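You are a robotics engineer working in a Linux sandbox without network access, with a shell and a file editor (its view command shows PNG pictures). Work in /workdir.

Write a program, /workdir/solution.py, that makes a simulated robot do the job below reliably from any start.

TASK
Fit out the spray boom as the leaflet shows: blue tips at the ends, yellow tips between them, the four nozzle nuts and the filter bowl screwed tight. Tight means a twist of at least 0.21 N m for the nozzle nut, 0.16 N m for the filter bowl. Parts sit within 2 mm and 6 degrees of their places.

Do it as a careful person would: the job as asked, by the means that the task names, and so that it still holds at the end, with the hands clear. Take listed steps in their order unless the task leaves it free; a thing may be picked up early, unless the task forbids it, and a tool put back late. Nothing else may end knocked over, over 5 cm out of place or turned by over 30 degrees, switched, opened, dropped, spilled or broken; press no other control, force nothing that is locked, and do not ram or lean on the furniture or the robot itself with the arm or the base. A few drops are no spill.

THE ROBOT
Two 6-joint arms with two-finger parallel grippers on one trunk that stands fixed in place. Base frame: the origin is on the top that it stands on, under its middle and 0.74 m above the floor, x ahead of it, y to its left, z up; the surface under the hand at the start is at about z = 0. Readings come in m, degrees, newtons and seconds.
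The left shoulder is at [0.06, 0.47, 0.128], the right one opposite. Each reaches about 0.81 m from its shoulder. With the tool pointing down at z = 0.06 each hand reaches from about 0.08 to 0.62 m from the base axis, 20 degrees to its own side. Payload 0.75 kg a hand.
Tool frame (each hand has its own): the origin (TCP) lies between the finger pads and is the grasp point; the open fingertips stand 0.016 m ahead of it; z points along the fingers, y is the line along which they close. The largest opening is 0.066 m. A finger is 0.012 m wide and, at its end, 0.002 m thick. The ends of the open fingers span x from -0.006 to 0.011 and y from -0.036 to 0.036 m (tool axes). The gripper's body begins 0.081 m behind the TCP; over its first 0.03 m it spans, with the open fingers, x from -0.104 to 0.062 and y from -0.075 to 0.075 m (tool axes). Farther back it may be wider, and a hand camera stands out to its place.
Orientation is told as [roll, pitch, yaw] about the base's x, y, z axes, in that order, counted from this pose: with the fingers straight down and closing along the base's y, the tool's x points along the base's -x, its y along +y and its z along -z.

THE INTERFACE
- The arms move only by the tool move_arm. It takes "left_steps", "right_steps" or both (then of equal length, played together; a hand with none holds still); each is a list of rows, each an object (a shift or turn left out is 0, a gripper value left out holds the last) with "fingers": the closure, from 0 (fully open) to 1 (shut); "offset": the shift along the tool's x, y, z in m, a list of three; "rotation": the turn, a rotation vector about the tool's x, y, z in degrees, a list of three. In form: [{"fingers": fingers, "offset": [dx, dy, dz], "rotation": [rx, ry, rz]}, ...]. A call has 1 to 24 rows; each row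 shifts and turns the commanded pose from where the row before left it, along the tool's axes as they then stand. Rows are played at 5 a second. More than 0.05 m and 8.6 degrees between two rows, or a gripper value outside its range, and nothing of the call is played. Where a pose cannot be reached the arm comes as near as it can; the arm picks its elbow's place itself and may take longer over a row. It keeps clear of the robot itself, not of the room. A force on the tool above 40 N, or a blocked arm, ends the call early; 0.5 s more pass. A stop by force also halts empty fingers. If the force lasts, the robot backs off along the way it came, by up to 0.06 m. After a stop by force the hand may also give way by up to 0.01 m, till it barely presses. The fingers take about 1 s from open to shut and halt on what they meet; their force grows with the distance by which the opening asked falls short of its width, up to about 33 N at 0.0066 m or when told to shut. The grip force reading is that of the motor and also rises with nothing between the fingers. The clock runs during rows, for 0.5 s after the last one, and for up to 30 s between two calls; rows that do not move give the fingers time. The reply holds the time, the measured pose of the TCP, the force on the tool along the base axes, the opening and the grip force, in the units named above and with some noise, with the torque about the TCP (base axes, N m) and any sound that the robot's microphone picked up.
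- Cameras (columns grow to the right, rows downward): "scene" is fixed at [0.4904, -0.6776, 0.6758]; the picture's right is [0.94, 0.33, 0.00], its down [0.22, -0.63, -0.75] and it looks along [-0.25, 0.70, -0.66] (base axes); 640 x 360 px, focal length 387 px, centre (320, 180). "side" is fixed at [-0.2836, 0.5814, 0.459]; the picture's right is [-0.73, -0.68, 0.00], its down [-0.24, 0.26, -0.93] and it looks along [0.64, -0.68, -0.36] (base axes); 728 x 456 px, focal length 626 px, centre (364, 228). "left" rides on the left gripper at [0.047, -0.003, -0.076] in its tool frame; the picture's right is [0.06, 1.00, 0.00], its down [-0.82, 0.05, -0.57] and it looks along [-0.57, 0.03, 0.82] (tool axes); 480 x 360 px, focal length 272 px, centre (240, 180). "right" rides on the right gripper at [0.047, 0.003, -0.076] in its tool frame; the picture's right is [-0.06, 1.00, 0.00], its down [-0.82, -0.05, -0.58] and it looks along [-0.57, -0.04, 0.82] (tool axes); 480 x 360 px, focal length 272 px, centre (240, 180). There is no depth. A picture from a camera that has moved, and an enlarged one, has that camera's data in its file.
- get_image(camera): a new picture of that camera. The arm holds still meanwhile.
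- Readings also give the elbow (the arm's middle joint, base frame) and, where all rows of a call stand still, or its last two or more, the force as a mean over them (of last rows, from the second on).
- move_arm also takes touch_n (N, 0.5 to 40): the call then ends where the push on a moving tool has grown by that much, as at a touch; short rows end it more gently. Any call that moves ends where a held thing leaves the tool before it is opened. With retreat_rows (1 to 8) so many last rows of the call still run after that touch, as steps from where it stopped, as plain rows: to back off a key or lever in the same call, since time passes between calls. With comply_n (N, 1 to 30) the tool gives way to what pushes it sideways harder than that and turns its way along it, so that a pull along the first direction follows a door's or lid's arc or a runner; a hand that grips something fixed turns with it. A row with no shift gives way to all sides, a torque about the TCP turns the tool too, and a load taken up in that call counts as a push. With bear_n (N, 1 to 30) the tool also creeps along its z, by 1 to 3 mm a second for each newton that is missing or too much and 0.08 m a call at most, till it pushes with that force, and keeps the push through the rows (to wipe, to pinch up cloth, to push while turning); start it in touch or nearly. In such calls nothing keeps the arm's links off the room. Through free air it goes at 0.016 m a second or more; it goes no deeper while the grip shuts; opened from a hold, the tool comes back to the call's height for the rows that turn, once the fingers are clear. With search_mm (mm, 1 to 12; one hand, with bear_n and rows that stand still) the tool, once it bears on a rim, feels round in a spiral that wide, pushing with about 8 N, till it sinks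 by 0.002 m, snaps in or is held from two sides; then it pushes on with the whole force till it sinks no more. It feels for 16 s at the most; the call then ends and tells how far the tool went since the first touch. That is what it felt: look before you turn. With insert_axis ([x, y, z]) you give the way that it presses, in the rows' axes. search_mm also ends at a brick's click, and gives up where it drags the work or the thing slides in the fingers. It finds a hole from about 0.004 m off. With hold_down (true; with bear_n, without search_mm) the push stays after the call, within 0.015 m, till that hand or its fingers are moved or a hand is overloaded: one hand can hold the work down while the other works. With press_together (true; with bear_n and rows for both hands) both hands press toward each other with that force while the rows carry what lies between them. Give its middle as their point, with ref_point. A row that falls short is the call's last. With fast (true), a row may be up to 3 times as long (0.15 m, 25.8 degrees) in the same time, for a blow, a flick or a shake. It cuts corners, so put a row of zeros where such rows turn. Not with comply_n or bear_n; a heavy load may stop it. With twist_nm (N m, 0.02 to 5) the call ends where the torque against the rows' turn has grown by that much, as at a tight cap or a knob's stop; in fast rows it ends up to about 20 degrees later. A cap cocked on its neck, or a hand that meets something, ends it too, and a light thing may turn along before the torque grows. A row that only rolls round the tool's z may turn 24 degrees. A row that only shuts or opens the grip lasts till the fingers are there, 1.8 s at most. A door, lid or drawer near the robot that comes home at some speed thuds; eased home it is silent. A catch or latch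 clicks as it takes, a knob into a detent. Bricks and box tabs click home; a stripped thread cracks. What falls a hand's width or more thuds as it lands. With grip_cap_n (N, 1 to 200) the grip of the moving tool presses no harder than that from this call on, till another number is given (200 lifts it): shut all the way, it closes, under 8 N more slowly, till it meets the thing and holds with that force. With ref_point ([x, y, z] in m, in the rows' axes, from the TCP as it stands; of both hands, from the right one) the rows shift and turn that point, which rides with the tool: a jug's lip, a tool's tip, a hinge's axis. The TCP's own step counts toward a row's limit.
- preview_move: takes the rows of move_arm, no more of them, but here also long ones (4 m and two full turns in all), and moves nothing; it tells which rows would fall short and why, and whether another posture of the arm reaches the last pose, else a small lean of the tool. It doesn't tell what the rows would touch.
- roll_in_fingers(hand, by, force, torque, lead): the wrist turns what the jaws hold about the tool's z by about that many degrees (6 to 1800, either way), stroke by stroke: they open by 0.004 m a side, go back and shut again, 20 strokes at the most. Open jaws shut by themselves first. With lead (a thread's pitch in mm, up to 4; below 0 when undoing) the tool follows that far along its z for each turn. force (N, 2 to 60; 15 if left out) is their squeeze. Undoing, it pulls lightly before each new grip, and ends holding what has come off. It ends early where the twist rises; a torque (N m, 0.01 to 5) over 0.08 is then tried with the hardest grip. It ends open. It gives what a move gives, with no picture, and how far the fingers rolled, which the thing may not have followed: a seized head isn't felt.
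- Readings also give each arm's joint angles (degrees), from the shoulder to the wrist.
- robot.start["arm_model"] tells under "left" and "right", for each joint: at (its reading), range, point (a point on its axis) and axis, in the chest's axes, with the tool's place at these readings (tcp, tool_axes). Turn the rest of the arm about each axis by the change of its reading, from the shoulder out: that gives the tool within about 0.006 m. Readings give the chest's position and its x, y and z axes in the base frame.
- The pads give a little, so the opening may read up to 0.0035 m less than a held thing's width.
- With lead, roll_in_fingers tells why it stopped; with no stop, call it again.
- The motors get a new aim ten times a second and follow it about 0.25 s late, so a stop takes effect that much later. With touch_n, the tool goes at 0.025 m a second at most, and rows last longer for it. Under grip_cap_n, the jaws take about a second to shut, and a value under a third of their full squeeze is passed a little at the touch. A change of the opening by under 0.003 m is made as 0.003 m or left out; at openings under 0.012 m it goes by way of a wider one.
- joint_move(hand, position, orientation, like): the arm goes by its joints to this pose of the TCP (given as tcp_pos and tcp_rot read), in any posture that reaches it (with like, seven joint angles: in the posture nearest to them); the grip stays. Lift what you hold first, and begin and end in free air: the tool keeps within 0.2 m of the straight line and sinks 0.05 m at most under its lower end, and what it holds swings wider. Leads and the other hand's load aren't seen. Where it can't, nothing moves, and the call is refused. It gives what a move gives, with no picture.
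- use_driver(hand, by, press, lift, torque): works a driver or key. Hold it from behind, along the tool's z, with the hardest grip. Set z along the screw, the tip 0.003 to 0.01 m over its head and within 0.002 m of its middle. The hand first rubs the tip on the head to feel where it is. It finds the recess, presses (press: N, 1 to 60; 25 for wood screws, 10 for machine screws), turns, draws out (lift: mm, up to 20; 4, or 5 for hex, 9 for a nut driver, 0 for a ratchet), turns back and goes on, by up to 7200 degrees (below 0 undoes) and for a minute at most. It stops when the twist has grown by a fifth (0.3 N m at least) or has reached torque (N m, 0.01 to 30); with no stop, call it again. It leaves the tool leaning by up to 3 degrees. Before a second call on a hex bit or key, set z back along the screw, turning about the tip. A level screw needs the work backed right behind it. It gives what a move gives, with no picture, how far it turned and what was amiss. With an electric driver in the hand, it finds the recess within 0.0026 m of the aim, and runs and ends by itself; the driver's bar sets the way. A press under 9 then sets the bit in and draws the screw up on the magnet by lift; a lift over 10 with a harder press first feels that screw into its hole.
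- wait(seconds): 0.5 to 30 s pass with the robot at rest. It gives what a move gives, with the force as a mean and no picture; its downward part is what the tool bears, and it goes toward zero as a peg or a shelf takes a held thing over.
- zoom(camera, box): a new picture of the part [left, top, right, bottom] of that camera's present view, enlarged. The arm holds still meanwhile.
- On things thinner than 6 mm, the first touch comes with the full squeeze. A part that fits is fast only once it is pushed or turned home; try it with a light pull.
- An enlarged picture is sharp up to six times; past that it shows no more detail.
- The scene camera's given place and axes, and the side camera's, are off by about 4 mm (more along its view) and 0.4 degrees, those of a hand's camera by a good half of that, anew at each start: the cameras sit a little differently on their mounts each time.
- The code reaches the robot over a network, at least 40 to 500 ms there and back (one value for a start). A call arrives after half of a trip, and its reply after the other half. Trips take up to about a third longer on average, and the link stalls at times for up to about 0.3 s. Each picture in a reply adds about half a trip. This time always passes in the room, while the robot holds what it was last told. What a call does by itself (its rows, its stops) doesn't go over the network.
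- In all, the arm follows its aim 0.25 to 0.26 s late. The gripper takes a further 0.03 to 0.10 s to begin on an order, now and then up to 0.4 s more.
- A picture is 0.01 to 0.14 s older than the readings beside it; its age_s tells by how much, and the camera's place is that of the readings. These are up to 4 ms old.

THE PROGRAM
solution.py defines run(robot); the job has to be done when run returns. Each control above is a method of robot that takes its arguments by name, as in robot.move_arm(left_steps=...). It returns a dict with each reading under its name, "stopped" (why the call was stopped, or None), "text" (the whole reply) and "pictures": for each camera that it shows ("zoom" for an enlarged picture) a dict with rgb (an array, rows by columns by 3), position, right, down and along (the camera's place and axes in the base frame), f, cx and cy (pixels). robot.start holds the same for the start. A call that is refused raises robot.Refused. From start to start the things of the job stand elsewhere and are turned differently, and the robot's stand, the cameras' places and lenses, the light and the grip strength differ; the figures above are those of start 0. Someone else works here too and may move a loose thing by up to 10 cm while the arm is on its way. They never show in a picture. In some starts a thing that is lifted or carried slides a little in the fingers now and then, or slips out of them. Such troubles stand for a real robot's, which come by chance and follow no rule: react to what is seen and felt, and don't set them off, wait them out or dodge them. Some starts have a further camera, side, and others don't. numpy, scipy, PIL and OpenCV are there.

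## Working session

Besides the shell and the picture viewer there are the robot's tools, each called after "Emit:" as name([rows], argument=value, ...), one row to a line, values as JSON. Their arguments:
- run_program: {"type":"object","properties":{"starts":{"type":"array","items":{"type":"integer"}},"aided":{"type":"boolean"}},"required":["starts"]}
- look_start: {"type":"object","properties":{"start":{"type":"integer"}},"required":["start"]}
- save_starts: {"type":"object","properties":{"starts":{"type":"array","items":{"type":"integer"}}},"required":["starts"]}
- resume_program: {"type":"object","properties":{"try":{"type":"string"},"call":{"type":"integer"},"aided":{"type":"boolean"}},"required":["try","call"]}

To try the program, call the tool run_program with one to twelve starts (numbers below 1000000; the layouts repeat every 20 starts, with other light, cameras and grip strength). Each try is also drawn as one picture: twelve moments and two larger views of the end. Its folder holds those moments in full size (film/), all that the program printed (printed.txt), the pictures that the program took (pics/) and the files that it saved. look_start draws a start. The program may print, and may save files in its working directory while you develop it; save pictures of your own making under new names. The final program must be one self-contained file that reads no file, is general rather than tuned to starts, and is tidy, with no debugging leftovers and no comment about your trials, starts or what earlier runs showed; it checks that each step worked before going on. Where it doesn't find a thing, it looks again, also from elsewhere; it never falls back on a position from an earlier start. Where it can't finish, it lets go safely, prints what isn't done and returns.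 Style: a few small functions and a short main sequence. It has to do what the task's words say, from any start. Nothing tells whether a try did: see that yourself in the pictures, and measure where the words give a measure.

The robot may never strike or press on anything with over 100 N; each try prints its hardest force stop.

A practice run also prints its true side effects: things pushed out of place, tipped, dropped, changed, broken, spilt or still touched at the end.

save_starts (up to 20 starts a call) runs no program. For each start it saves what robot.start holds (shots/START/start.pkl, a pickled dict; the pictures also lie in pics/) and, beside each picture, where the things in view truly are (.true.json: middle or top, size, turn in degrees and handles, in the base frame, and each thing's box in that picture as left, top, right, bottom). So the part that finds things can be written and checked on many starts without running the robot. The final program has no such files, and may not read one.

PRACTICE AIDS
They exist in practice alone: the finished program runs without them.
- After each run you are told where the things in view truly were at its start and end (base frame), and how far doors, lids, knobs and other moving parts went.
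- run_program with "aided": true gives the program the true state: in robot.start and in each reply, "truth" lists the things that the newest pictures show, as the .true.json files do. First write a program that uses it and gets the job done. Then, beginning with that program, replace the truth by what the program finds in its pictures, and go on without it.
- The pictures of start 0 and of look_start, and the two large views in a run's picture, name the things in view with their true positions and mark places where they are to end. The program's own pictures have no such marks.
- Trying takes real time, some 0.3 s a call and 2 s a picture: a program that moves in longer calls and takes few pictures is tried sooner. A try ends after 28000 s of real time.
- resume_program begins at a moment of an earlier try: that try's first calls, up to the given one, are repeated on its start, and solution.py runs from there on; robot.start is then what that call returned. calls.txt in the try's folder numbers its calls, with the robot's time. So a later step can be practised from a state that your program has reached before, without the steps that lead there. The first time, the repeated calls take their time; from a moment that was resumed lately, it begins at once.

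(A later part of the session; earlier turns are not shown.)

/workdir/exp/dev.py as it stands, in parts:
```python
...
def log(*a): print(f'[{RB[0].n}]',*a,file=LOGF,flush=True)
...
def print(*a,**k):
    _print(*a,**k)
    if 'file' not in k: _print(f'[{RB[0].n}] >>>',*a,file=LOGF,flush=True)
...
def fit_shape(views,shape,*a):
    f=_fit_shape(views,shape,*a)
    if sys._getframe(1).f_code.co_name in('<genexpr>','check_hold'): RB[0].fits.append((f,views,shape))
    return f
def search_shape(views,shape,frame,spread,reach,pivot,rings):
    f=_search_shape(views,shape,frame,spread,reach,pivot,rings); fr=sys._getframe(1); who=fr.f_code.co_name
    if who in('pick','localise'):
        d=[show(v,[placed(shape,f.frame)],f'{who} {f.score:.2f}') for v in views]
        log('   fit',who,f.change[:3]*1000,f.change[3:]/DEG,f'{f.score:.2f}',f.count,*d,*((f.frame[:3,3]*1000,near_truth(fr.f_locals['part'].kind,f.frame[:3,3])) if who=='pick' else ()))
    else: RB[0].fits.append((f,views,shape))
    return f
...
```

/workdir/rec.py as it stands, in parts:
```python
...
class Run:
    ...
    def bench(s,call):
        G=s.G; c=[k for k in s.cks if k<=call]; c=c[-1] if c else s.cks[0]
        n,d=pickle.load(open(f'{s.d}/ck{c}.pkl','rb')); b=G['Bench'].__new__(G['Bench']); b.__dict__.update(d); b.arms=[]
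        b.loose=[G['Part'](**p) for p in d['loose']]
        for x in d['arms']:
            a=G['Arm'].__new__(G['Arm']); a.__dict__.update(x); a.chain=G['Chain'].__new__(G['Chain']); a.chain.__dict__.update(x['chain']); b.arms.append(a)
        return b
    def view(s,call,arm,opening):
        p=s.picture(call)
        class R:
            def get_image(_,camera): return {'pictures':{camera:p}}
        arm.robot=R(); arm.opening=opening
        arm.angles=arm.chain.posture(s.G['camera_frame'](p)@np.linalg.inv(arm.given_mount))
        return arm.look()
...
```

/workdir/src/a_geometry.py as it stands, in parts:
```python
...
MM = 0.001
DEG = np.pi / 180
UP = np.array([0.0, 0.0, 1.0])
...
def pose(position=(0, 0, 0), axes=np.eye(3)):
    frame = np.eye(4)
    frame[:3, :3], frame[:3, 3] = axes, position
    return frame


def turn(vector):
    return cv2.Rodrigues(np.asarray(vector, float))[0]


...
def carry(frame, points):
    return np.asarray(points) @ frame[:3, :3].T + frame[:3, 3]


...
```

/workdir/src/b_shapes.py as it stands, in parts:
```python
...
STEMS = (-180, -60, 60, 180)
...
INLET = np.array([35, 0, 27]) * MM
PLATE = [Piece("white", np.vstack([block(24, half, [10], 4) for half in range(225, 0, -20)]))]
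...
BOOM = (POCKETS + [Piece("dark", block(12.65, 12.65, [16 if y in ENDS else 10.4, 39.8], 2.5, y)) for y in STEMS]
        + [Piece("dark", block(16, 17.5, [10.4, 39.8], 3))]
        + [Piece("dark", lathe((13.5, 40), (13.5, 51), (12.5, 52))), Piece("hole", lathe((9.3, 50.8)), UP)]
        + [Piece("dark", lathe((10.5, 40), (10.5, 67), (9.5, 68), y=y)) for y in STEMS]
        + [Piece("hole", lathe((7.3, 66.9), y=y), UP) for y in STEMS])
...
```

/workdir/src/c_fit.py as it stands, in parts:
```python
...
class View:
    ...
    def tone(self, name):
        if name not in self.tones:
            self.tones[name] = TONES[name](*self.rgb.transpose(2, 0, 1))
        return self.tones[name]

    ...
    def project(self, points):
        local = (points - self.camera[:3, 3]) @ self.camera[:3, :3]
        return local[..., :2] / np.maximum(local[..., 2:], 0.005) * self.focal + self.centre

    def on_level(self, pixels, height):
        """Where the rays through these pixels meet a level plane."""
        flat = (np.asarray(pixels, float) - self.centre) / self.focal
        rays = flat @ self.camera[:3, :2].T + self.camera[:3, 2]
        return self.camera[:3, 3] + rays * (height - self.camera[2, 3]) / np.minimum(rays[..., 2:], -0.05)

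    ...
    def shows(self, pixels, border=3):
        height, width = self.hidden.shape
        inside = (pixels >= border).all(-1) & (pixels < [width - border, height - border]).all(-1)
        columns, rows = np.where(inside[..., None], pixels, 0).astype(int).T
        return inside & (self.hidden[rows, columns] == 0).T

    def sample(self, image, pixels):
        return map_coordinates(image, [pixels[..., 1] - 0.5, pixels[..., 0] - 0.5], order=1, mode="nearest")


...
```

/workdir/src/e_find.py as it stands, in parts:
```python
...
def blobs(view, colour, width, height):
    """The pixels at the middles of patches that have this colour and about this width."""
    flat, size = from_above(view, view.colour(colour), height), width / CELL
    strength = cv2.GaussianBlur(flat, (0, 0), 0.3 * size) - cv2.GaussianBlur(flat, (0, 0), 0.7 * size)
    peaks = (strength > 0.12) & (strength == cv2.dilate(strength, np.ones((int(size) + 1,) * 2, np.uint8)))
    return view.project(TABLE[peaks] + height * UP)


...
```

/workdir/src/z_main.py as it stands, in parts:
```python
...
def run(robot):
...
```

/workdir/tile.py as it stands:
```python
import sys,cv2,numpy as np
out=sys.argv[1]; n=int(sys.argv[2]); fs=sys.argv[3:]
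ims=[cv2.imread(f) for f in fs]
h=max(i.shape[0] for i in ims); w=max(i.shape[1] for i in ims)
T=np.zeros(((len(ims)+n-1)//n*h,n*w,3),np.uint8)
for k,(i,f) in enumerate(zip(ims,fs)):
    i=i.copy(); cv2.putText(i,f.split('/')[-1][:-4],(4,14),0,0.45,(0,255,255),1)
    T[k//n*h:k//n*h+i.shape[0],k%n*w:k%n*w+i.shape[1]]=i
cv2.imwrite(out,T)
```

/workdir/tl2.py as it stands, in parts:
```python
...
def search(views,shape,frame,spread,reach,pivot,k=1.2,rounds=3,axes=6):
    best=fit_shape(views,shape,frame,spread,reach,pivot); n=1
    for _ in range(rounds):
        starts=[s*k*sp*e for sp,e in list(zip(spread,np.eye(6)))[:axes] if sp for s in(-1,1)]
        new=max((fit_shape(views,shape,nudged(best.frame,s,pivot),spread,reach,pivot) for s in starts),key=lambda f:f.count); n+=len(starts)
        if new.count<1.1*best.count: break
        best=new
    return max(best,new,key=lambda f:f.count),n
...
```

```bash
cd /workdir; head -24 runs/034_start271/log.txt | cut -c1-200; head -45 runs/034_start271/calls.txt | cut -c1-110; ls runs/034_start271/pics | head -20; cat rec.py tl.py
```

```text
[1] TEXT clock: 5.2
[1] TEXT left_tcp_pos: [0.3046, 0.1796, 0.2587]
[1] TEXT left_tcp_rot: [0.7, 0.3, -0.1]
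[1] TEXT left_wrist_force: [-0.6, 0.4, -0.4]
[1] TEXT left_torque: [0.03, 0.0, 0.0]
[1] TEXT left_width: 0.066
[1] TEXT left_gripper_force: 0.1
[1] TEXT left_joint angles: [50.0, 4.8, 0.0, 78.3, -0.2, 97.7, 49.8]
[1] TEXT left_elbow: [0.114, 0.405, 0.4221]
[1] TEXT right_tcp_pos: [0.2788, -0.4199, 0.1992]
[1] TEXT right_tcp_rot: [0.6, 0.1, 0.1]
[1] TEXT right_wrist_force: [7.2, 2.7, 3.3]
[1] TEXT right_torque: [-0.14, 0.25, -0.02]
[1] TEXT right_width: 0.066
[1] TEXT right_gripper_force: 0.1
[1] TEXT right_joint angles: [12.3, -25.4, 0.0, 120.3, 0.6, 85.0, 12.1]
[1] TEXT right_elbow: [-0.013, -0.486, 0.425]
[1] TEXT right joints allow a turn about the tool's z of: [160.0, -180.0]
[1] TEXT chest position: [0.0001, 0.0001, 0.128]
[1] TEXT chest axes: [[1.0, 0.0, 0.0], [0.0, 1.0, 0.0], [0.0, 0.0, 1.0]]
[2] TEXT left joints allow a turn about the tool's z of: [250.0, -100.0]
[5] TEXT left_mean force: [8.26, -17.56, 4.04]
[5] TEXT right_mean force: [4.37, 1.48, 1.34]
[19] >>> Setback: the boom is not in sight
1 5.2 s move_arm
2 10.3 s move_arm
3 10.6 s get_image
4 15.5 s move_arm
5 17.2 s move_arm
6 17.6 s zoom
7 19.1 s move_arm
8 20.8 s move_arm
9 21.1 s get_image
10 27.8 s move_arm
11 28.9 s move_arm
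12 33.4 s move_arm
13 35.1 s move_arm
14 35.5 s zoom
15 36.7 s move_arm
16 38.4 s move_arm
17 38.9 s get_image
18 41.8 s move_arm
19 42.2 s get_image
20 47.9 s move_arm
21 53.7 s move_arm
22 58.0 s move_arm
23 58.4 s get_image
24 63.3 s move_arm
25 65.0 s move_arm
26 65.3 s zoom
27 66.6 s move_arm
28 68.3 s move_arm
29 68.7 s get_image
30 75.3 s move_arm
31 76.4 s move_arm
32 80.8 s move_arm
33 82.6 s move_arm
34 82.9 s zoom
35 84.2 s move_arm
36 85.9 s move_arm
37 86.2 s get_image
38 89.0 s move_arm
39 89.4 s get_image
40 95.1 s move_arm
41 100.8 s move_arm
42 105.1 s move_arm
43 105.5 s get_image
44 110.5 s move_arm
45 112.2 s move_arm
000_left.json
000_left.png
000_right.json
000_right.png
000_scene.json
000_scene.png
000_side.json
000_side.png
005_left.json
005_left.png
009_zoom.json
009_zoom.png
013_left.json
013_left.png
020_zoom.json
020_zoom.png
024_right.json
024_right.png
026_right.json
026_right.png
"""offline access to a recorded dev run"""
import re,glob,json,pickle,cv2,numpy as np,os
def lib():
    g={}; exec(''.join(open(f).read() for f in sorted(glob.glob('/workdir/src/[a-y]_*.py'))),g); return g
class Run:
    def __init__(s,d,G):
        s.d,s.G=d,G; s.log=open(d+'/log.txt').read().splitlines()
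        calls=[l.split() for l in open(d+'/calls.txt') if l[0].isdigit()]
        pc=[int(c[0]) for c in calls if c[3] in('zoom','get_image')]
        fs=sorted([f for f in glob.glob(d+'/pics/*.png') if not os.path.basename(f).startswith('000')],key=lambda f:int(os.path.basename(f).split('_')[0]))
        s.pic=dict(zip(pc,fs)); s.n=(len(pc),len(fs))
        s.cks=sorted(int(re.search(r'ck(\d+)',f)[1]) for f in glob.glob(d+'/ck*.pkl'))
    def picture(s,call):
        f=s.pic[call]; j=json.load(open(f[:-4]+'.json')); j['rgb']=cv2.imread(f)[:,:,::-1].copy(); return j
    def bench(s,call):
        G=s.G; c=[k for k in s.cks if k<=call]; c=c[-1] if c else s.cks[0]
        n,d=pickle.load(open(f'{s.d}/ck{c}.pkl','rb')); b=G['Bench'].__new__(G['Bench']); b.__dict__.update(d); b.arms=[]
        b.loose=[G['Part'](**p) for p in d['loose']]
        for x in d['arms']:
            a=G['Arm'].__new__(G['Arm']); a.__dict__.update(x); a.chain=G['Chain'].__new__(G['Chain']); a.chain.__dict__.update(x['chain']); b.arms.append(a)
        return b
    def view(s,call,arm,opening):
        p=s.picture(call)
        class R:
            def get_image(_,camera): return {'pictures':{camera:p}}
        arm.robot=R(); arm.opening=opening
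        arm.angles=arm.chain.posture(s.G['camera_frame'](p)@np.linalg.inv(arm.given_mount))
        return arm.look()
    def side(s,call):
        l=None
        for x in s.log:
            m=re.match(r'\[(\d+)\]  plan .*?(left|right)',x)
            if m and int(m[1])<=call: l=m[2]
        return int(l=='right')
def show(G,view,shapes,txt=''):
    im=(255*(np.clip(view.rgb[:,:,::-1],0,255)/255.)**.7).astype(np.uint8).copy()
    for sh in shapes:
        for u in view.project(G['outline'](view,sh)[0]): cv2.circle(im,tuple(np.round((u-.5)*16).astype(int)),11,(255,0,255),-1,cv2.LINE_AA,4)
    cv2.putText(im,txt,(4,28),0,.45,(0,255,255),1); return im
import sys,time; from rec import *
G=lib(); globals().update({k:v for k,v in G.items() if not k.startswith('__') and k not in('show',)})
np.set_printoptions(linewidth=200,suppress=True,precision=1)
def cases(d):
    r=Run(d,G); held=None; step=None
    for l in r.log:
        m=re.match(r'\[(\d+)\] (.*)',l)
        if not m: continue
        c,t=int(m[1]),m[2]
        h=re.match(r'===== (\w+) (.*?) (-?\d+) clock',t)
        if h: step=(h[2],int(h[3])); held=None
        h=re.search(r'hold \[(.*?)\] axis.* w([\d.]+)',t)
        if h: held=(np.array(h[1].split(),float)*MM,float(h[2])*MM)
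        h=re.search(r'fit localise.* ([\d.]+) (\d+) d\d+$',t)
        if h and c in r.pic:
            b=r.bench(c); arm=b.arms['right' in r.pic[c]]; kind,y=step
            v=r.view(c,arm,held[1] if held else straddle(kind))
            if held: screen=Part(kind,arm.tool@pose(held[0],POINTING_DOWN)).points
            else: screen=np.vstack([Part(kind,b.seat(y,z)).points for z in(KINDS[kind].home,KINDS[kind].guided)])
            yield dict(name=f'{d[-3:]}:{c}',view=v.hiding(screen),shape=b.landmarks(),pivot=arm.tool[:3,3],old=float(h[1]),y=y,kind=kind)
if __name__=='__main__':
    C=[]
    for d in sorted(glob.glob('runs/029_*')):
        cs=list(cases(d)); bad=[c for c in cs if c['old']<.45][:4]; good=[c for c in cs if c['old']>=.45][::7][:6]
        for c in bad+good:
            v=c['view']; C.append(dict(c,view=dict(v.__dict__,rgb=v.rgb.astype(np.float16),tones={}),shape=[tuple(p) for p in c['shape']]))
    pickle.dump(C,open('loc_cases.pkl','wb')); print(len(C))
```

```bash
cd /workdir; python3 - <<'E'
from tl import *
r=Run('runs/034_start271',G)
print([(c,r.pic[c].split('/')[-1]) for c in sorted(r.pic) if c<62])
import subprocess
subprocess.run(['python3','tile.py','v/a.png','3']+[r.pic[c] for c in (9,17,19,37,39,57) if c in r.pic])
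E
grep -v TEXT runs/034_start271/log.txt | head -8 | cut -c1-200; cat src/c_fit.py
```

```text
[(3, '005_left.png'), (6, '009_zoom.png'), (9, '013_left.png'), (14, '020_zoom.png'), (17, '024_right.png'), (19, '026_right.png'), (23, '032_left.png'), (26, '036_zoom.png'), (29, '040_left.png'), (34, '047_zoom.png'), (37, '051_right.png'), (39, '053_right.png'), (43, '059_left.png'), (46, '063_zoom.png'), (49, '066_left.png'), (54, '073_zoom.png'), (57, '076_right.png'), (61, '081_left.png')]
[19] >>> Setback: the boom is not in sight
[39] >>> Setback: the boom is not in sight
[57] boom [253.7 -90.2   0. ] [ 0.   0.  -0.1] [(array([-0.3, -1.1,  1.1,  0.9, -0.3, -3. ]), array([ 0.6,  4.9, -1.8]), array([ 2.3, -0.7, -1.6])), (array([-0.4, -0.9,  0.4, -1.3,  0.4,  0.9]), array
[81] survey 16 blue tip 393,-265 0.80; blue tip 357,-365 0.79; bowl 382,-119 0.91 t92; filter 379,-50 0.78; nut 294,271 0.94; nut 453,145 0.92; nut 458,52 0.92; nut 465,-15 0.92; red tip 351,-317 0.81
[81] ===== put strainer -180 clock 190.6
[81]  plan strainer right 0.9 [ 470.  -127.8   26.8] tilt 0 merit 0.75 -45/0/0
[83]  plan strainer right 0.1 [ 467.6 -135.2   31.9] tilt 0 merit 0.94 15/0/0
[87]    fit pick [-2.  -1.9  2.6] [0. 0. 0.] 0.86 125 d0 [ 465.6 -137.1    8.5] truth [ 466. -134.] foot 0 tilt 0
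# ---------------------------------------------------------------- fitting outlines to pictures

TONES = {
    "red": lambda r, g, b: (r - g) / 70,
    "grey": lambda r, g, b: ((r + b) / 2 - g) / 35,
    "pale": lambda r, g, b: np.minimum(((r + b) / 2 - g) / 35, r / 140 - 1),
    "blue": lambda r, g, b: (b - (r + g) / 2) / 90,
    "yellow": lambda r, g, b: ((r + g) / 2 - b) / 90,
    "white": lambda r, g, b: r / 90,
    "dark": lambda r, g, b: -np.minimum(np.maximum(g, b), 120) / 60,
    "hole": lambda r, g, b: -1.5 * np.log((r + g + b) / 3 + 12),
}
COLOURS = {
    "mat": lambda r, g, b: (g > 1.12 * r + 4) & (g > 1.07 * b + 2),
    "orange": lambda r, g, b: (r > 1.45 * g + 10) & (g > 1.3 * b),
    "red": lambda r, g, b: (r > 1.45 * g + 10) & (g < 1.3 * b),
    "yellow": lambda r, g, b: (g > 1.45 * b + 15) & (r > 0.95 * g) & (r < 1.45 * g + 10),
    "blue": lambda r, g, b: (b > 1.15 * g + 10) & (b > 1.3 * r + 10),
    "white": lambda r, g, b: (b > 0.88 * r) & (r > 0.88 * g) & (b > 140),
    "glass": lambda r, g, b: (b > 1.05 * r) & (b > 0.9 * g) & (b < 1.2 * g) & (g > 55) & (r < 170),
}


def white_balance(picture):
    """The gains that give the green mat its usual tint and brightness."""
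    r, g, b = picture["rgb"].reshape(-1, 3).T.astype(float)
    mat = (g > 1.8 * r) & (g > 1.15 * b) & (g > 35)
    if mat.sum() < 1000:
        return np.ones(3)
    cast = np.median(b[mat] / g[mat]) / 0.72
    return np.array([cast ** 0.6, 1, 1 / cast]) * 120 / np.median(g[mat])


class View:
    """A picture, its camera's pose, and the part of it that the fingers hide."""

    def __init__(self, picture, camera, gains):
        self.rgb = cv2.GaussianBlur((picture["rgb"] * gains).astype(np.float32), (0, 0), 0.7)
        self.camera = camera
        self.focal, self.centre = picture["f"], np.array([picture["cx"], picture["cy"]])
        self.hidden = np.zeros(self.rgb.shape[:2], np.uint8)
        self.tones = {}

    def tone(self, name):
        if name not in self.tones:
            self.tones[name] = TONES[name](*self.rgb.transpose(2, 0, 1))
        return self.tones[name]

    def colour(self, name):
        return COLOURS[name](*self.rgb.transpose(2, 0, 1)) * (1 - self.hidden).astype(np.float32)

    def depth(self, points):
        return (points - self.camera[:3, 3]) @ self.camera[:3, 2]

    def project(self, points):
        local = (points - self.camera[:3, 3]) @ self.camera[:3, :3]
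        return local[..., :2] / np.maximum(local[..., 2:], 0.005) * self.focal + self.centre

    def on_level(self, pixels, height):
        """Where the rays through these pixels meet a level plane."""
        flat = (np.asarray(pixels, float) - self.centre) / self.focal
        rays = flat @ self.camera[:3, :2].T + self.camera[:3, 2]
        return self.camera[:3, 3] + rays * (height - self.camera[2, 3]) / np.minimum(rays[..., 2:], -0.05)

    def cover(self, points, margin=0):
        """Mask of the convex hull of the points."""
        mask = np.zeros_like(self.hidden)
        hull = cv2.convexHull(np.round(8 * (self.project(points) - 0.5)).astype(np.int32))
        cv2.fillConvexPoly(mask, hull, 1, shift=3)
        if margin:
            cv2.polylines(mask, [hull], True, 1, 2 * margin, shift=3)
        return mask

    def hiding(self, points):
        view = copy(self)
        view.hidden = self.hidden | self.cover(points, int(self.focal / 130))
        return view

    def share(self, colour, mask):
        """How much of what is in sight within the mask has this colour."""
        return self.colour(colour)[mask > 0].sum() / max((mask > self.hidden).sum(), 1)

    def shows(self, pixels, border=3):
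        height, width = self.hidden.shape
        inside = (pixels >= border).all(-1) & (pixels < [width - border, height - border]).all(-1)
        columns, rows = np.where(inside[..., None], pixels, 0).astype(int).T
        return inside & (self.hidden[rows, columns] == 0).T

    def sample(self, image, pixels):
        return map_coordinates(image, [pixels[..., 1] - 0.5, pixels[..., 0] - 0.5], order=1, mode="nearest")


def outline(view, shape):
    """Visible points on the outlines of a shape's pieces, their outward normals and their tones."""
    hulls = []
    for piece in shape:
        points = piece.points[view.depth(piece.points) > 0.02]
        facing = piece.normal is None or unit(view.camera[:3, 3] - piece.points[0]) @ piece.normal > 0.4
        if len(points) > 2 and facing:
            pixels = view.project(points)
            order = cv2.convexHull(pixels.astype(np.float32), returnPoints=False)[:, 0]
            sides = np.roll(pixels[order], -1, 0) - pixels[order]
            hulls.append((piece, points[order], pixels[order], sides, unit(sides[:, ::-1] * [1, -1])))
    found = [(np.zeros((0, 3)), np.zeros((0, 2)), np.zeros(0, "U6"))]
    for n, (piece, corners, _, sides, normals) in enumerate(hulls):
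        ends = np.r_[0, np.cumsum(norm(sides, axis=1))]
        at = np.interp(np.arange(0, ends[-1], np.clip(ends[-1] / 60, 2, 6)), ends, np.arange(len(ends)))
        side, share = np.minimum(at.astype(int), len(corners) - 1), at[:, None] % 1
        points = corners[side] * (1 - share) + np.roll(corners, -1, 0)[side] * share
        pixels = view.project(points)
        keep = view.shows(pixels)
        for m, (other, _, other_pixels, _, other_normals) in enumerate(hulls):
            merges = other.tone == piece.tone and piece.normal is None
            if m != n and other.normal is None and (merges or m > n) and keep.any():
                outside = (pixels @ other_normals.T - (other_pixels * other_normals).sum(1)).max(1)
                keep &= outside > (0.3 * np.sign(m - n) if merges else 1.5)
        found.append((points[keep], normals[side[keep]], np.full(keep.sum(), piece.tone, "U6")))
    return [np.concatenate(column) for column in zip(*found)]


def edge_offsets(view, pixels, normals, tones, reach):
    """How far along each normal its tone falls off, in pixels (nan where it doesn't)."""
    steps = np.arange(-reach - 1, reach + 1.01, 0.5)
    profiles = np.zeros((len(pixels), len(steps)))
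    for name in set(tones):
        mine = tones == name
        profiles[mine] = view.sample(view.tone(name), pixels[mine, None] + steps[:, None] * normals[mine, None])
    fall, steps = profiles[:, :-4] - profiles[:, 4:], steps[2:-2]
    before, peak, after = fall[:, :-2], fall[:, 1:-1], fall[:, 2:]
    merit = np.where((peak >= before) & (peak > after) & (peak > 0.1), np.sqrt(np.abs(peak)), 0)
    best = np.arange(len(pixels)), np.argmax(merit * np.exp(-0.5 * (steps[1:-1] / reach) ** 2), axis=1)
    bend = np.minimum(before[best] - 2 * peak[best] + after[best], -1e-6)
    return np.where(merit[best] > 0, steps[1:-1][best[1]] + 0.25 * (before[best] - after[best]) / bend, np.nan)


Fit = namedtuple("Fit", "frame change score count")


def fit_edges(views, edges, frame, spread, reach, pivot=None, change=np.zeros(6)):
    """Move a frame till its edges lie on the pictures' edges.

    edges(view, frame) lists them; spread says how far each shift and turn about the pivot is
    likely to go, and change is the first guess at them; reach is how far the first search for
    edges goes. The score is the share of edge points that found their match.
    """
    pivot = frame[:3, 3] if pivot is None else pivot
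    spread = np.asarray(spread, float)
    for step in range(9):
        now, normal, target, matched = nudged(frame, change, pivot), np.eye(6), -change / (spread + 1e-12), []
        for view in views:
            points, normals, tones = edges(view, now)
            if len(points) < 6:
                matched.append(np.zeros(1))
                continue
            pixels = view.project(points)
            per_metre = view.focal / np.median(view.depth(points))
            close = max(1.0, 0.3 * MM * per_metre)
            search = max(2 * close, reach * per_metre * 0.62 ** step)
            offsets = edge_offsets(view, pixels, normals, tones, search)
            matched.append(np.abs(offsets) < close)
            weights = np.nan_to_num(1 / (1 + (3 * offsets / search) ** 2)) / (0.7 * search) ** 2
            arms = points - pivot - change[:3]
            motions = [np.broadcast_to(e, arms.shape) for e in np.eye(3)] + [np.cross(e, arms) for e in np.eye(3)]
            slopes = np.array([((view.project(points + 1e-5 * m) - pixels) * normals).sum(1) for m in motions])
            slopes *= 1e5 * spread[:, None]
            normal += slopes * weights @ slopes.T
            target += slopes * weights @ np.nan_to_num(offsets)
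        change = change + spread * np.linalg.solve(normal, target)
    matched = np.concatenate(matched)
    return Fit(nudged(frame, change, pivot), change, matched.mean(), int(matched.sum()))


def fit_shape(views, shape, *guess):
    return fit_edges(views, lambda view, now: outline(view, placed(shape, now)), *guess)


def search_shape(views, shape, frame, spread, reach, pivot, rings):
    """Fit a shape. While the fit is poor, begin anew on rings round it, then on each side of it."""
    grid = [[x, y, 0, 0, 0, 0] for x in range(-rings, rings + 1) for y in range(-rings, rings + 1) if x or y]
    sides = 1.2 * np.vstack([np.eye(6), -np.eye(6)])[np.tile(spread, 2) > 0]
    best = fit_shape(views, shape, frame, spread, reach, pivot)
    for starts, good in ((sides, 0.8), (grid, 0.6), (sides, 0.6)):
        if best.score < good:
            fits = [fit_shape(views, shape, frame, spread, reach, pivot, best.change + np.multiply(start, spread))
                    for start in starts]
            best = max(fits + [best], key=lambda fit: fit.count * (1.08 if fit is best else 1))
    return best


def finger_edges(view, tool, opening):
    """Points, normals and tones of the fingertips' outlines."""
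    points, normals = [], []
    for side, corners in zip((-1, 1), finger_pair(FINGERTIP, opening)):
        corners = carry(tool, corners)
        for a, b, count in ((4, 2, 20), (2, 0, 3), (0, 1, 16), (1, 5, 20)):
            points.append(np.linspace(corners[a], corners[b], count + 4)[2:-2])
            along = unit(view.project(corners[b]) - view.project(corners[a]))
            normals.append(np.tile(side * along[::-1] * [-1, 1], (count, 1)))
    points, normals = np.vstack(points), np.vstack(normals)
    keep = view.shows(view.project(points))
    return points[keep], normals[keep], np.full(keep.sum(), "dark")
```

View /workdir/v/a.png

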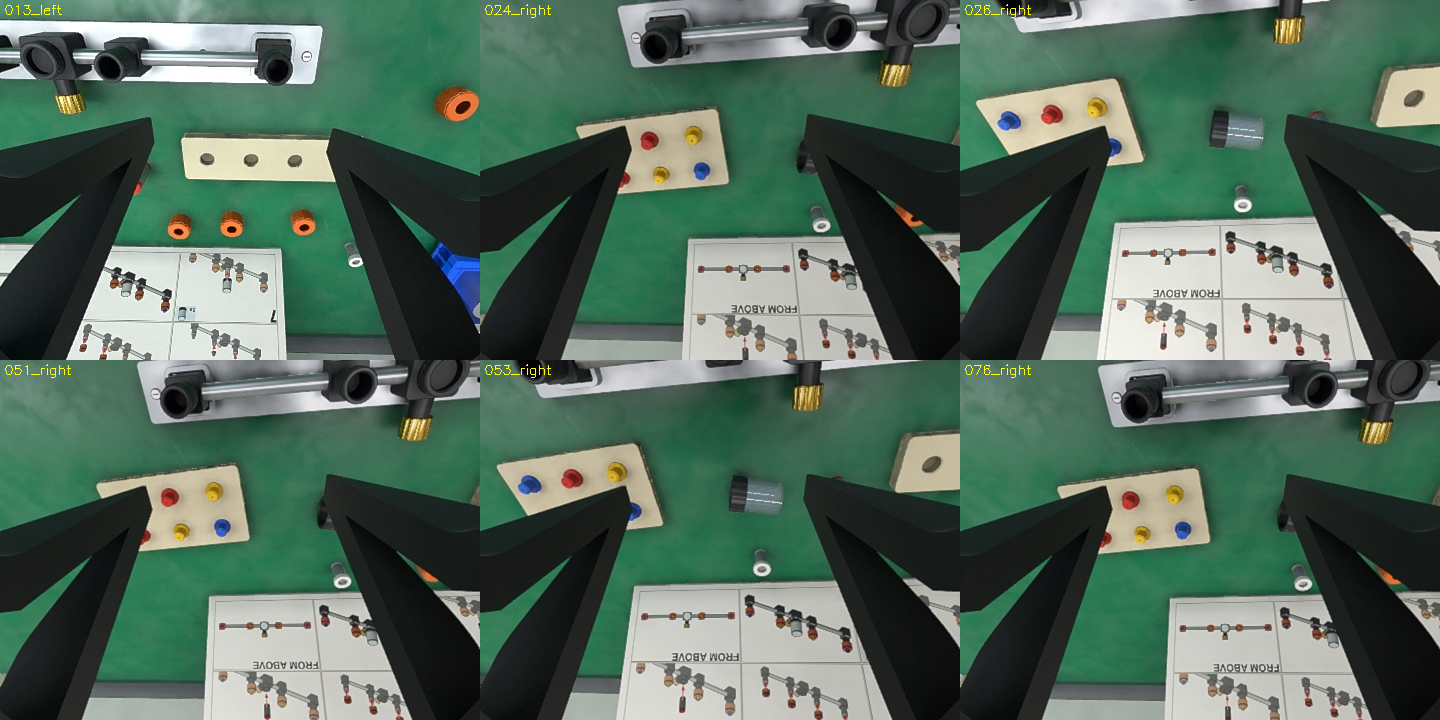

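```bash
cd /workdir; cat src/a_geometry.py | sed -n 1,89p; cat > tq.py <<'E'
from tl import *
r=Run('runs/034_start271',G)
for c in (17,37,57):
    b=r.bench(81); arm=b.arms[1]; arm.bias*=0; arm.error*=0
    v=r.view(c,arm,0.066); shape=PLATE+BOOM
    blocks = MM * np.array([[0, y, 40] for y in STEMS + (0,)])
    plate = MM * np.array([[x, y, 10] for x in (-17, 17) for y in (-150, -120, -90, 90, 120, 150)])
    guesses=[]
    for pixel in blobs(v, "yellow", 20 * MM, INLET[2]):
        for heading in np.arange(0, 360, 3) * DEG:
            frame = pose(v.on_level(pixel, INLET[2]), turn(heading * UP)) @ pose(-INLET)
            pixels = v.project(carry(frame, np.vstack([blocks, plate])))
            light = (np.minimum(v.sample(v.tone("white"), pixels), 1.8) - 1.2) * v.shows(pixels)
            guesses.append((light[:5].sum() - light[5:].sum() / 2, frame,pixel,heading/DEG))
    guesses.sort(key=lambda g:g[0]); spread = [10 * MM] * 3 + [3 * DEG] * 3
    print(c)
    for g in guesses[:10]:
        f=fit_shape([v],shape,g[1],spread,10*MM); f=fit_shape([v],shape,f.frame,spread,3*MM)
        print('  %.1f'%g[0],g[2],'%.0f'%g[3],'%.2f'%f.score,f.count)
E
python3 tq.py
```

```text
"""Fit out the spray boom: strainers, tips, nuts, line filter and bowl, in the leaflet's order.

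The arms' readings are too coarse for these fits, so all fine work is steered by the hand
cameras: outlines of the boom, the parts and the fingertips are fitted to the pictures' edges.
Lengths are in metres, except in the tables of shapes, which are in millimetres.
"""
from collections import namedtuple
from copy import copy
from dataclasses import dataclass
from functools import cache

import cv2
import numpy as np
from numpy.linalg import inv, norm
from scipy.ndimage import map_coordinates
from scipy.spatial.transform import Rotation

MM = 0.001
DEG = np.pi / 180
UP = np.array([0.0, 0.0, 1.0])
POINTING_DOWN = np.diag([-1.0, 1.0, -1.0])


class Trouble(Exception):
    """A step did not work out."""


# ---------------------------------------------------------------- geometry

def pose(position=(0, 0, 0), axes=np.eye(3)):
    frame = np.eye(4)
    frame[:3, :3], frame[:3, 3] = axes, position
    return frame


def turn(vector):
    return cv2.Rodrigues(np.asarray(vector, float))[0]


def turn_vector(axes):
    return Rotation.from_matrix(axes).as_rotvec()


def carry(frame, points):
    return np.asarray(points) @ frame[:3, :3].T + frame[:3, 3]


def nudged(frame, change, pivot=None):
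    """The frame shifted by change[:3] and turned by change[3:] about the pivot."""
    pivot = frame[:3, 3] if pivot is None else pivot
    spin = turn(change[3:])
    return pose(pivot + change[:3] - spin @ pivot, spin) @ frame


def gap(frame, goal):
    """The shift and the turn that take the frame to the goal."""
    return np.r_[goal[:3, 3] - frame[:3, 3], turn_vector(goal[:3, :3] @ frame[:3, :3].T)]


def raised(frame, height):
    return pose(height * UP) @ frame


def unit(vector):
    return vector / np.maximum(norm(vector, axis=-1, keepdims=True), 1e-12)


def swing(start, end):
    """The least turn that takes one direction to another."""
    axis = np.cross(start, end)
    return turn(unit(axis) * np.arctan2(norm(axis), start @ end))


def degrees_between(a, b):
    return np.arccos(np.clip((unit(a) * unit(b)).sum(-1), -1, 1)) / DEG


def level_match(frames, others):
    """The shift and turn along the table that take some frames nearest to others."""
    ends = [[0, -0.07, 0], [0, 0.07, 0]]
    a, b = (np.vstack([carry(frame, ends) for frame in group]) * [1, 1, 0] for group in (frames, others))
    spin = turn(np.angle(np.vdot((a - a.mean(0)) @ [1, 1j, 0], (b - b.mean(0)) @ [1, 1j, 0])) * UP)
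    return pose(b.mean(0) - spin @ a.mean(0), spin)


def down(x, y, z, yaw=0, pitch=0):
    return pose([x, y, z], turn(yaw * DEG * UP) @ turn([0, pitch * DEG, 0]) @ POINTING_DOWN)


17
  -3.9 [415.8  76.8] 357 0.20 77
  -3.9 [415.8  76.8] 0 0.40 152
  -3.2 [415.8  76.8] 354 0.13 49
  -2.2 [415.8  76.8] 351 0.13 42
  -2.0 [415.8  76.8] 120 0.13 30
  -2.0 [415.8  76.8] 117 0.20 45
  -1.7 [415.8  76.8] 123 0.09 19
  -1.7 [415.8  76.8] 114 0.10 22
  -1.6 [415.8  76.8] 111 0.10 20
  -1.6 [415.8  76.8] 348 0.13 30
37
  -4.0 [416.2  71.1] 0 0.22 80
  -3.3 [416.2  71.1] 357 0.20 78
  -3.3 [416.2  71.1] 354 0.18 59
  -2.9 [416.2  71.1] 351 0.16 42
  -1.9 [416.2  71.1] 120 0.13 31
  -1.8 [416.2  71.1] 153 0.07 26
  -1.7 [416.2  71.1] 123 0.06 14
  -1.6 [416.2  71.1] 117 0.19 42
  -1.6 [416.2  71.1] 114 0.10 22
  -1.6 [416.2  71.1] 111 0.11 23
57
  -4.0 [416.8  74.2] 0 0.39 146
  -3.3 [416.8  74.2] 357 0.20 77
  -3.2 [416.8  74.2] 354 0.21 67
  -2.9 [416.8  74.2] 351 0.11 33
  -2.0 [416.8  74.2] 120 0.15 35
  -1.9 [416.8  74.2] 153 0.08 27
  -1.7 [416.8  74.2] 123 0.07 16
  -1.7 [213.4 134.3] 27 0.06 20
  -1.6 [416.8  74.2] 117 0.17 38
  -1.6 [416.8  74.2] 114 0.10 23
```

```bash
cd /workdir; cat > tq.py <<'E'
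from tl import *
def guesses_of(v):
    blocks = MM * np.array([[0, y, 40] for y in STEMS + (0,)])
    plate = MM * np.array([[x, y, 10] for x in (-17, 17) for y in (-150, -120, -90, 90, 120, 150)])
    guesses=[]
    for pixel in blobs(v, "yellow", 20 * MM, INLET[2]):
        for heading in np.arange(0, 360, 3) * DEG:
            frame = pose(v.on_level(pixel, INLET[2]), turn(heading * UP)) @ pose(-INLET)
            pixels = v.project(carry(frame, np.vstack([blocks, plate])))
            light = (np.minimum(v.sample(v.tone("white"), pixels), 1.8) - 1.2) * v.shows(pixels)
            guesses.append((light[:5].sum() - light[5:].sum() / 2, frame))
    guesses.sort(key=lambda g:g[0]); return [g[1] for g in guesses]
shape=PLATE+BOOM; spread = [10 * MM] * 3 + [3 * DEG] * 3
for d in sorted(glob.glob('runs/034_*')):
    r=Run(d,G); b=r.bench(0); 
    last=int(re.search(r'\[(\d+)\] boom',open(d+'/log.txt').read())[1])
    out=[]
    for c in sorted(r.pic):
        if c>last or 'zoom' in r.pic[c]: continue
        arm=b.arms['right' in r.pic[c]]; arm.bias=arm.bias*0; arm.error=arm.error*0
        v=r.view(c,arm,0.066); gs=guesses_of(v)
        if not gs: out.append(f'{c}:none'); continue
        t=time.time()
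        fits=[fit_shape([v],shape,fit_shape([v],shape,g,spread,10*MM).frame,spread,3*MM) for g in gs[:8]]
        f=max(fits,key=lambda f:f.count); t1=time.time()
        g=search_shape([v],shape,f.frame,spread,6*MM,carry(f.frame,INLET),0); t2=time.time()
        out.append(f'{c}:{f.score:.2f}/{f.count}->{g.score:.2f}/{g.count} ({t1-t:.0f},{t2-t1:.0f}s)')
    print(d[-3:],'  '.join(out))
E
python3 tq.py
```

```text
261 3:0.82/242->0.81/241 (1,0s)  9:0.29/133->0.72/328 (1,1s)  11:0.73/254->0.72/251 (1,0s)  19:0.79/344->0.79/343 (1,0s)
262 3:0.66/321->0.66/320 (1,1s)  9:0.76/348->0.75/344 (1,1s)  18:0.79/349->0.78/348 (1,1s)
263 3:0.72/173->0.72/173 (1,0s)  9:0.74/337->0.74/340 (1,0s)  18:0.74/342->0.74/339 (1,0s)
264 4:0.65/168->0.65/167 (1,0s)  10:0.64/288->0.63/280 (1,0s)  19:0.55/237->0.76/328 (1,0s)
265 4:0.69/172->0.69/170 (1,0s)  10:0.70/316->0.69/311 (1,1s)  19:0.67/303->0.67/305 (1,1s)
266 3:0.70/213->0.70/211 (1,0s)  9:0.76/341->0.76/340 (1,1s)  18:0.80/385->0.80/384 (1,0s)
269 5:0.76/195->0.76/194 (1,0s)  11:0.79/355->0.79/355 (1,1s)  20:0.71/246->0.83/288 (1,0s)
270 3:0.68/196->0.68/194 (1,1s)  9:0.83/369->0.83/370 (1,0s)  17:0.48/208->0.85/378 (1,0s)
271 3:0.73/231->0.73/230 (1,1s)  9:0.80/353->0.80/352 (1,1s)  17:0.40/152->0.66/255 (1,1s)  19:0.10/43->0.10/44 (1,1s)  23:0.76/241->0.76/242 (1,1s)  29:0.82/371->0.83/370 (1,0s)  37:0.22/80->0.76/259 (1,1s)  39:0.11/48->0.14/59 (1,1s)  43:0.72/232->0.72/232 (1,0s)  49:0.80/358->0.80/359 (1,0s)  57:0.39/146->0.82/296 (1,1s)
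272 4:none  6:none  8:none  10:none  12:none  14:none  16:none  18:none  20:0.70/191->0.71/189 (1,0s)  26:0.73/334->0.73/335 (1,1s)  35:0.81/359->0.81/360 (1,0s)
274 3:0.69/300->0.67/293 (1,1s)  9:0.63/285->0.67/303 (1,1s)  18:0.85/392->0.85/391 (1,0s)
275 3:0.61/201->0.56/180 (1,1s)  9:0.64/286->0.63/282 (1,1s)  17:0.79/377->0.79/378 (1,1s)
```

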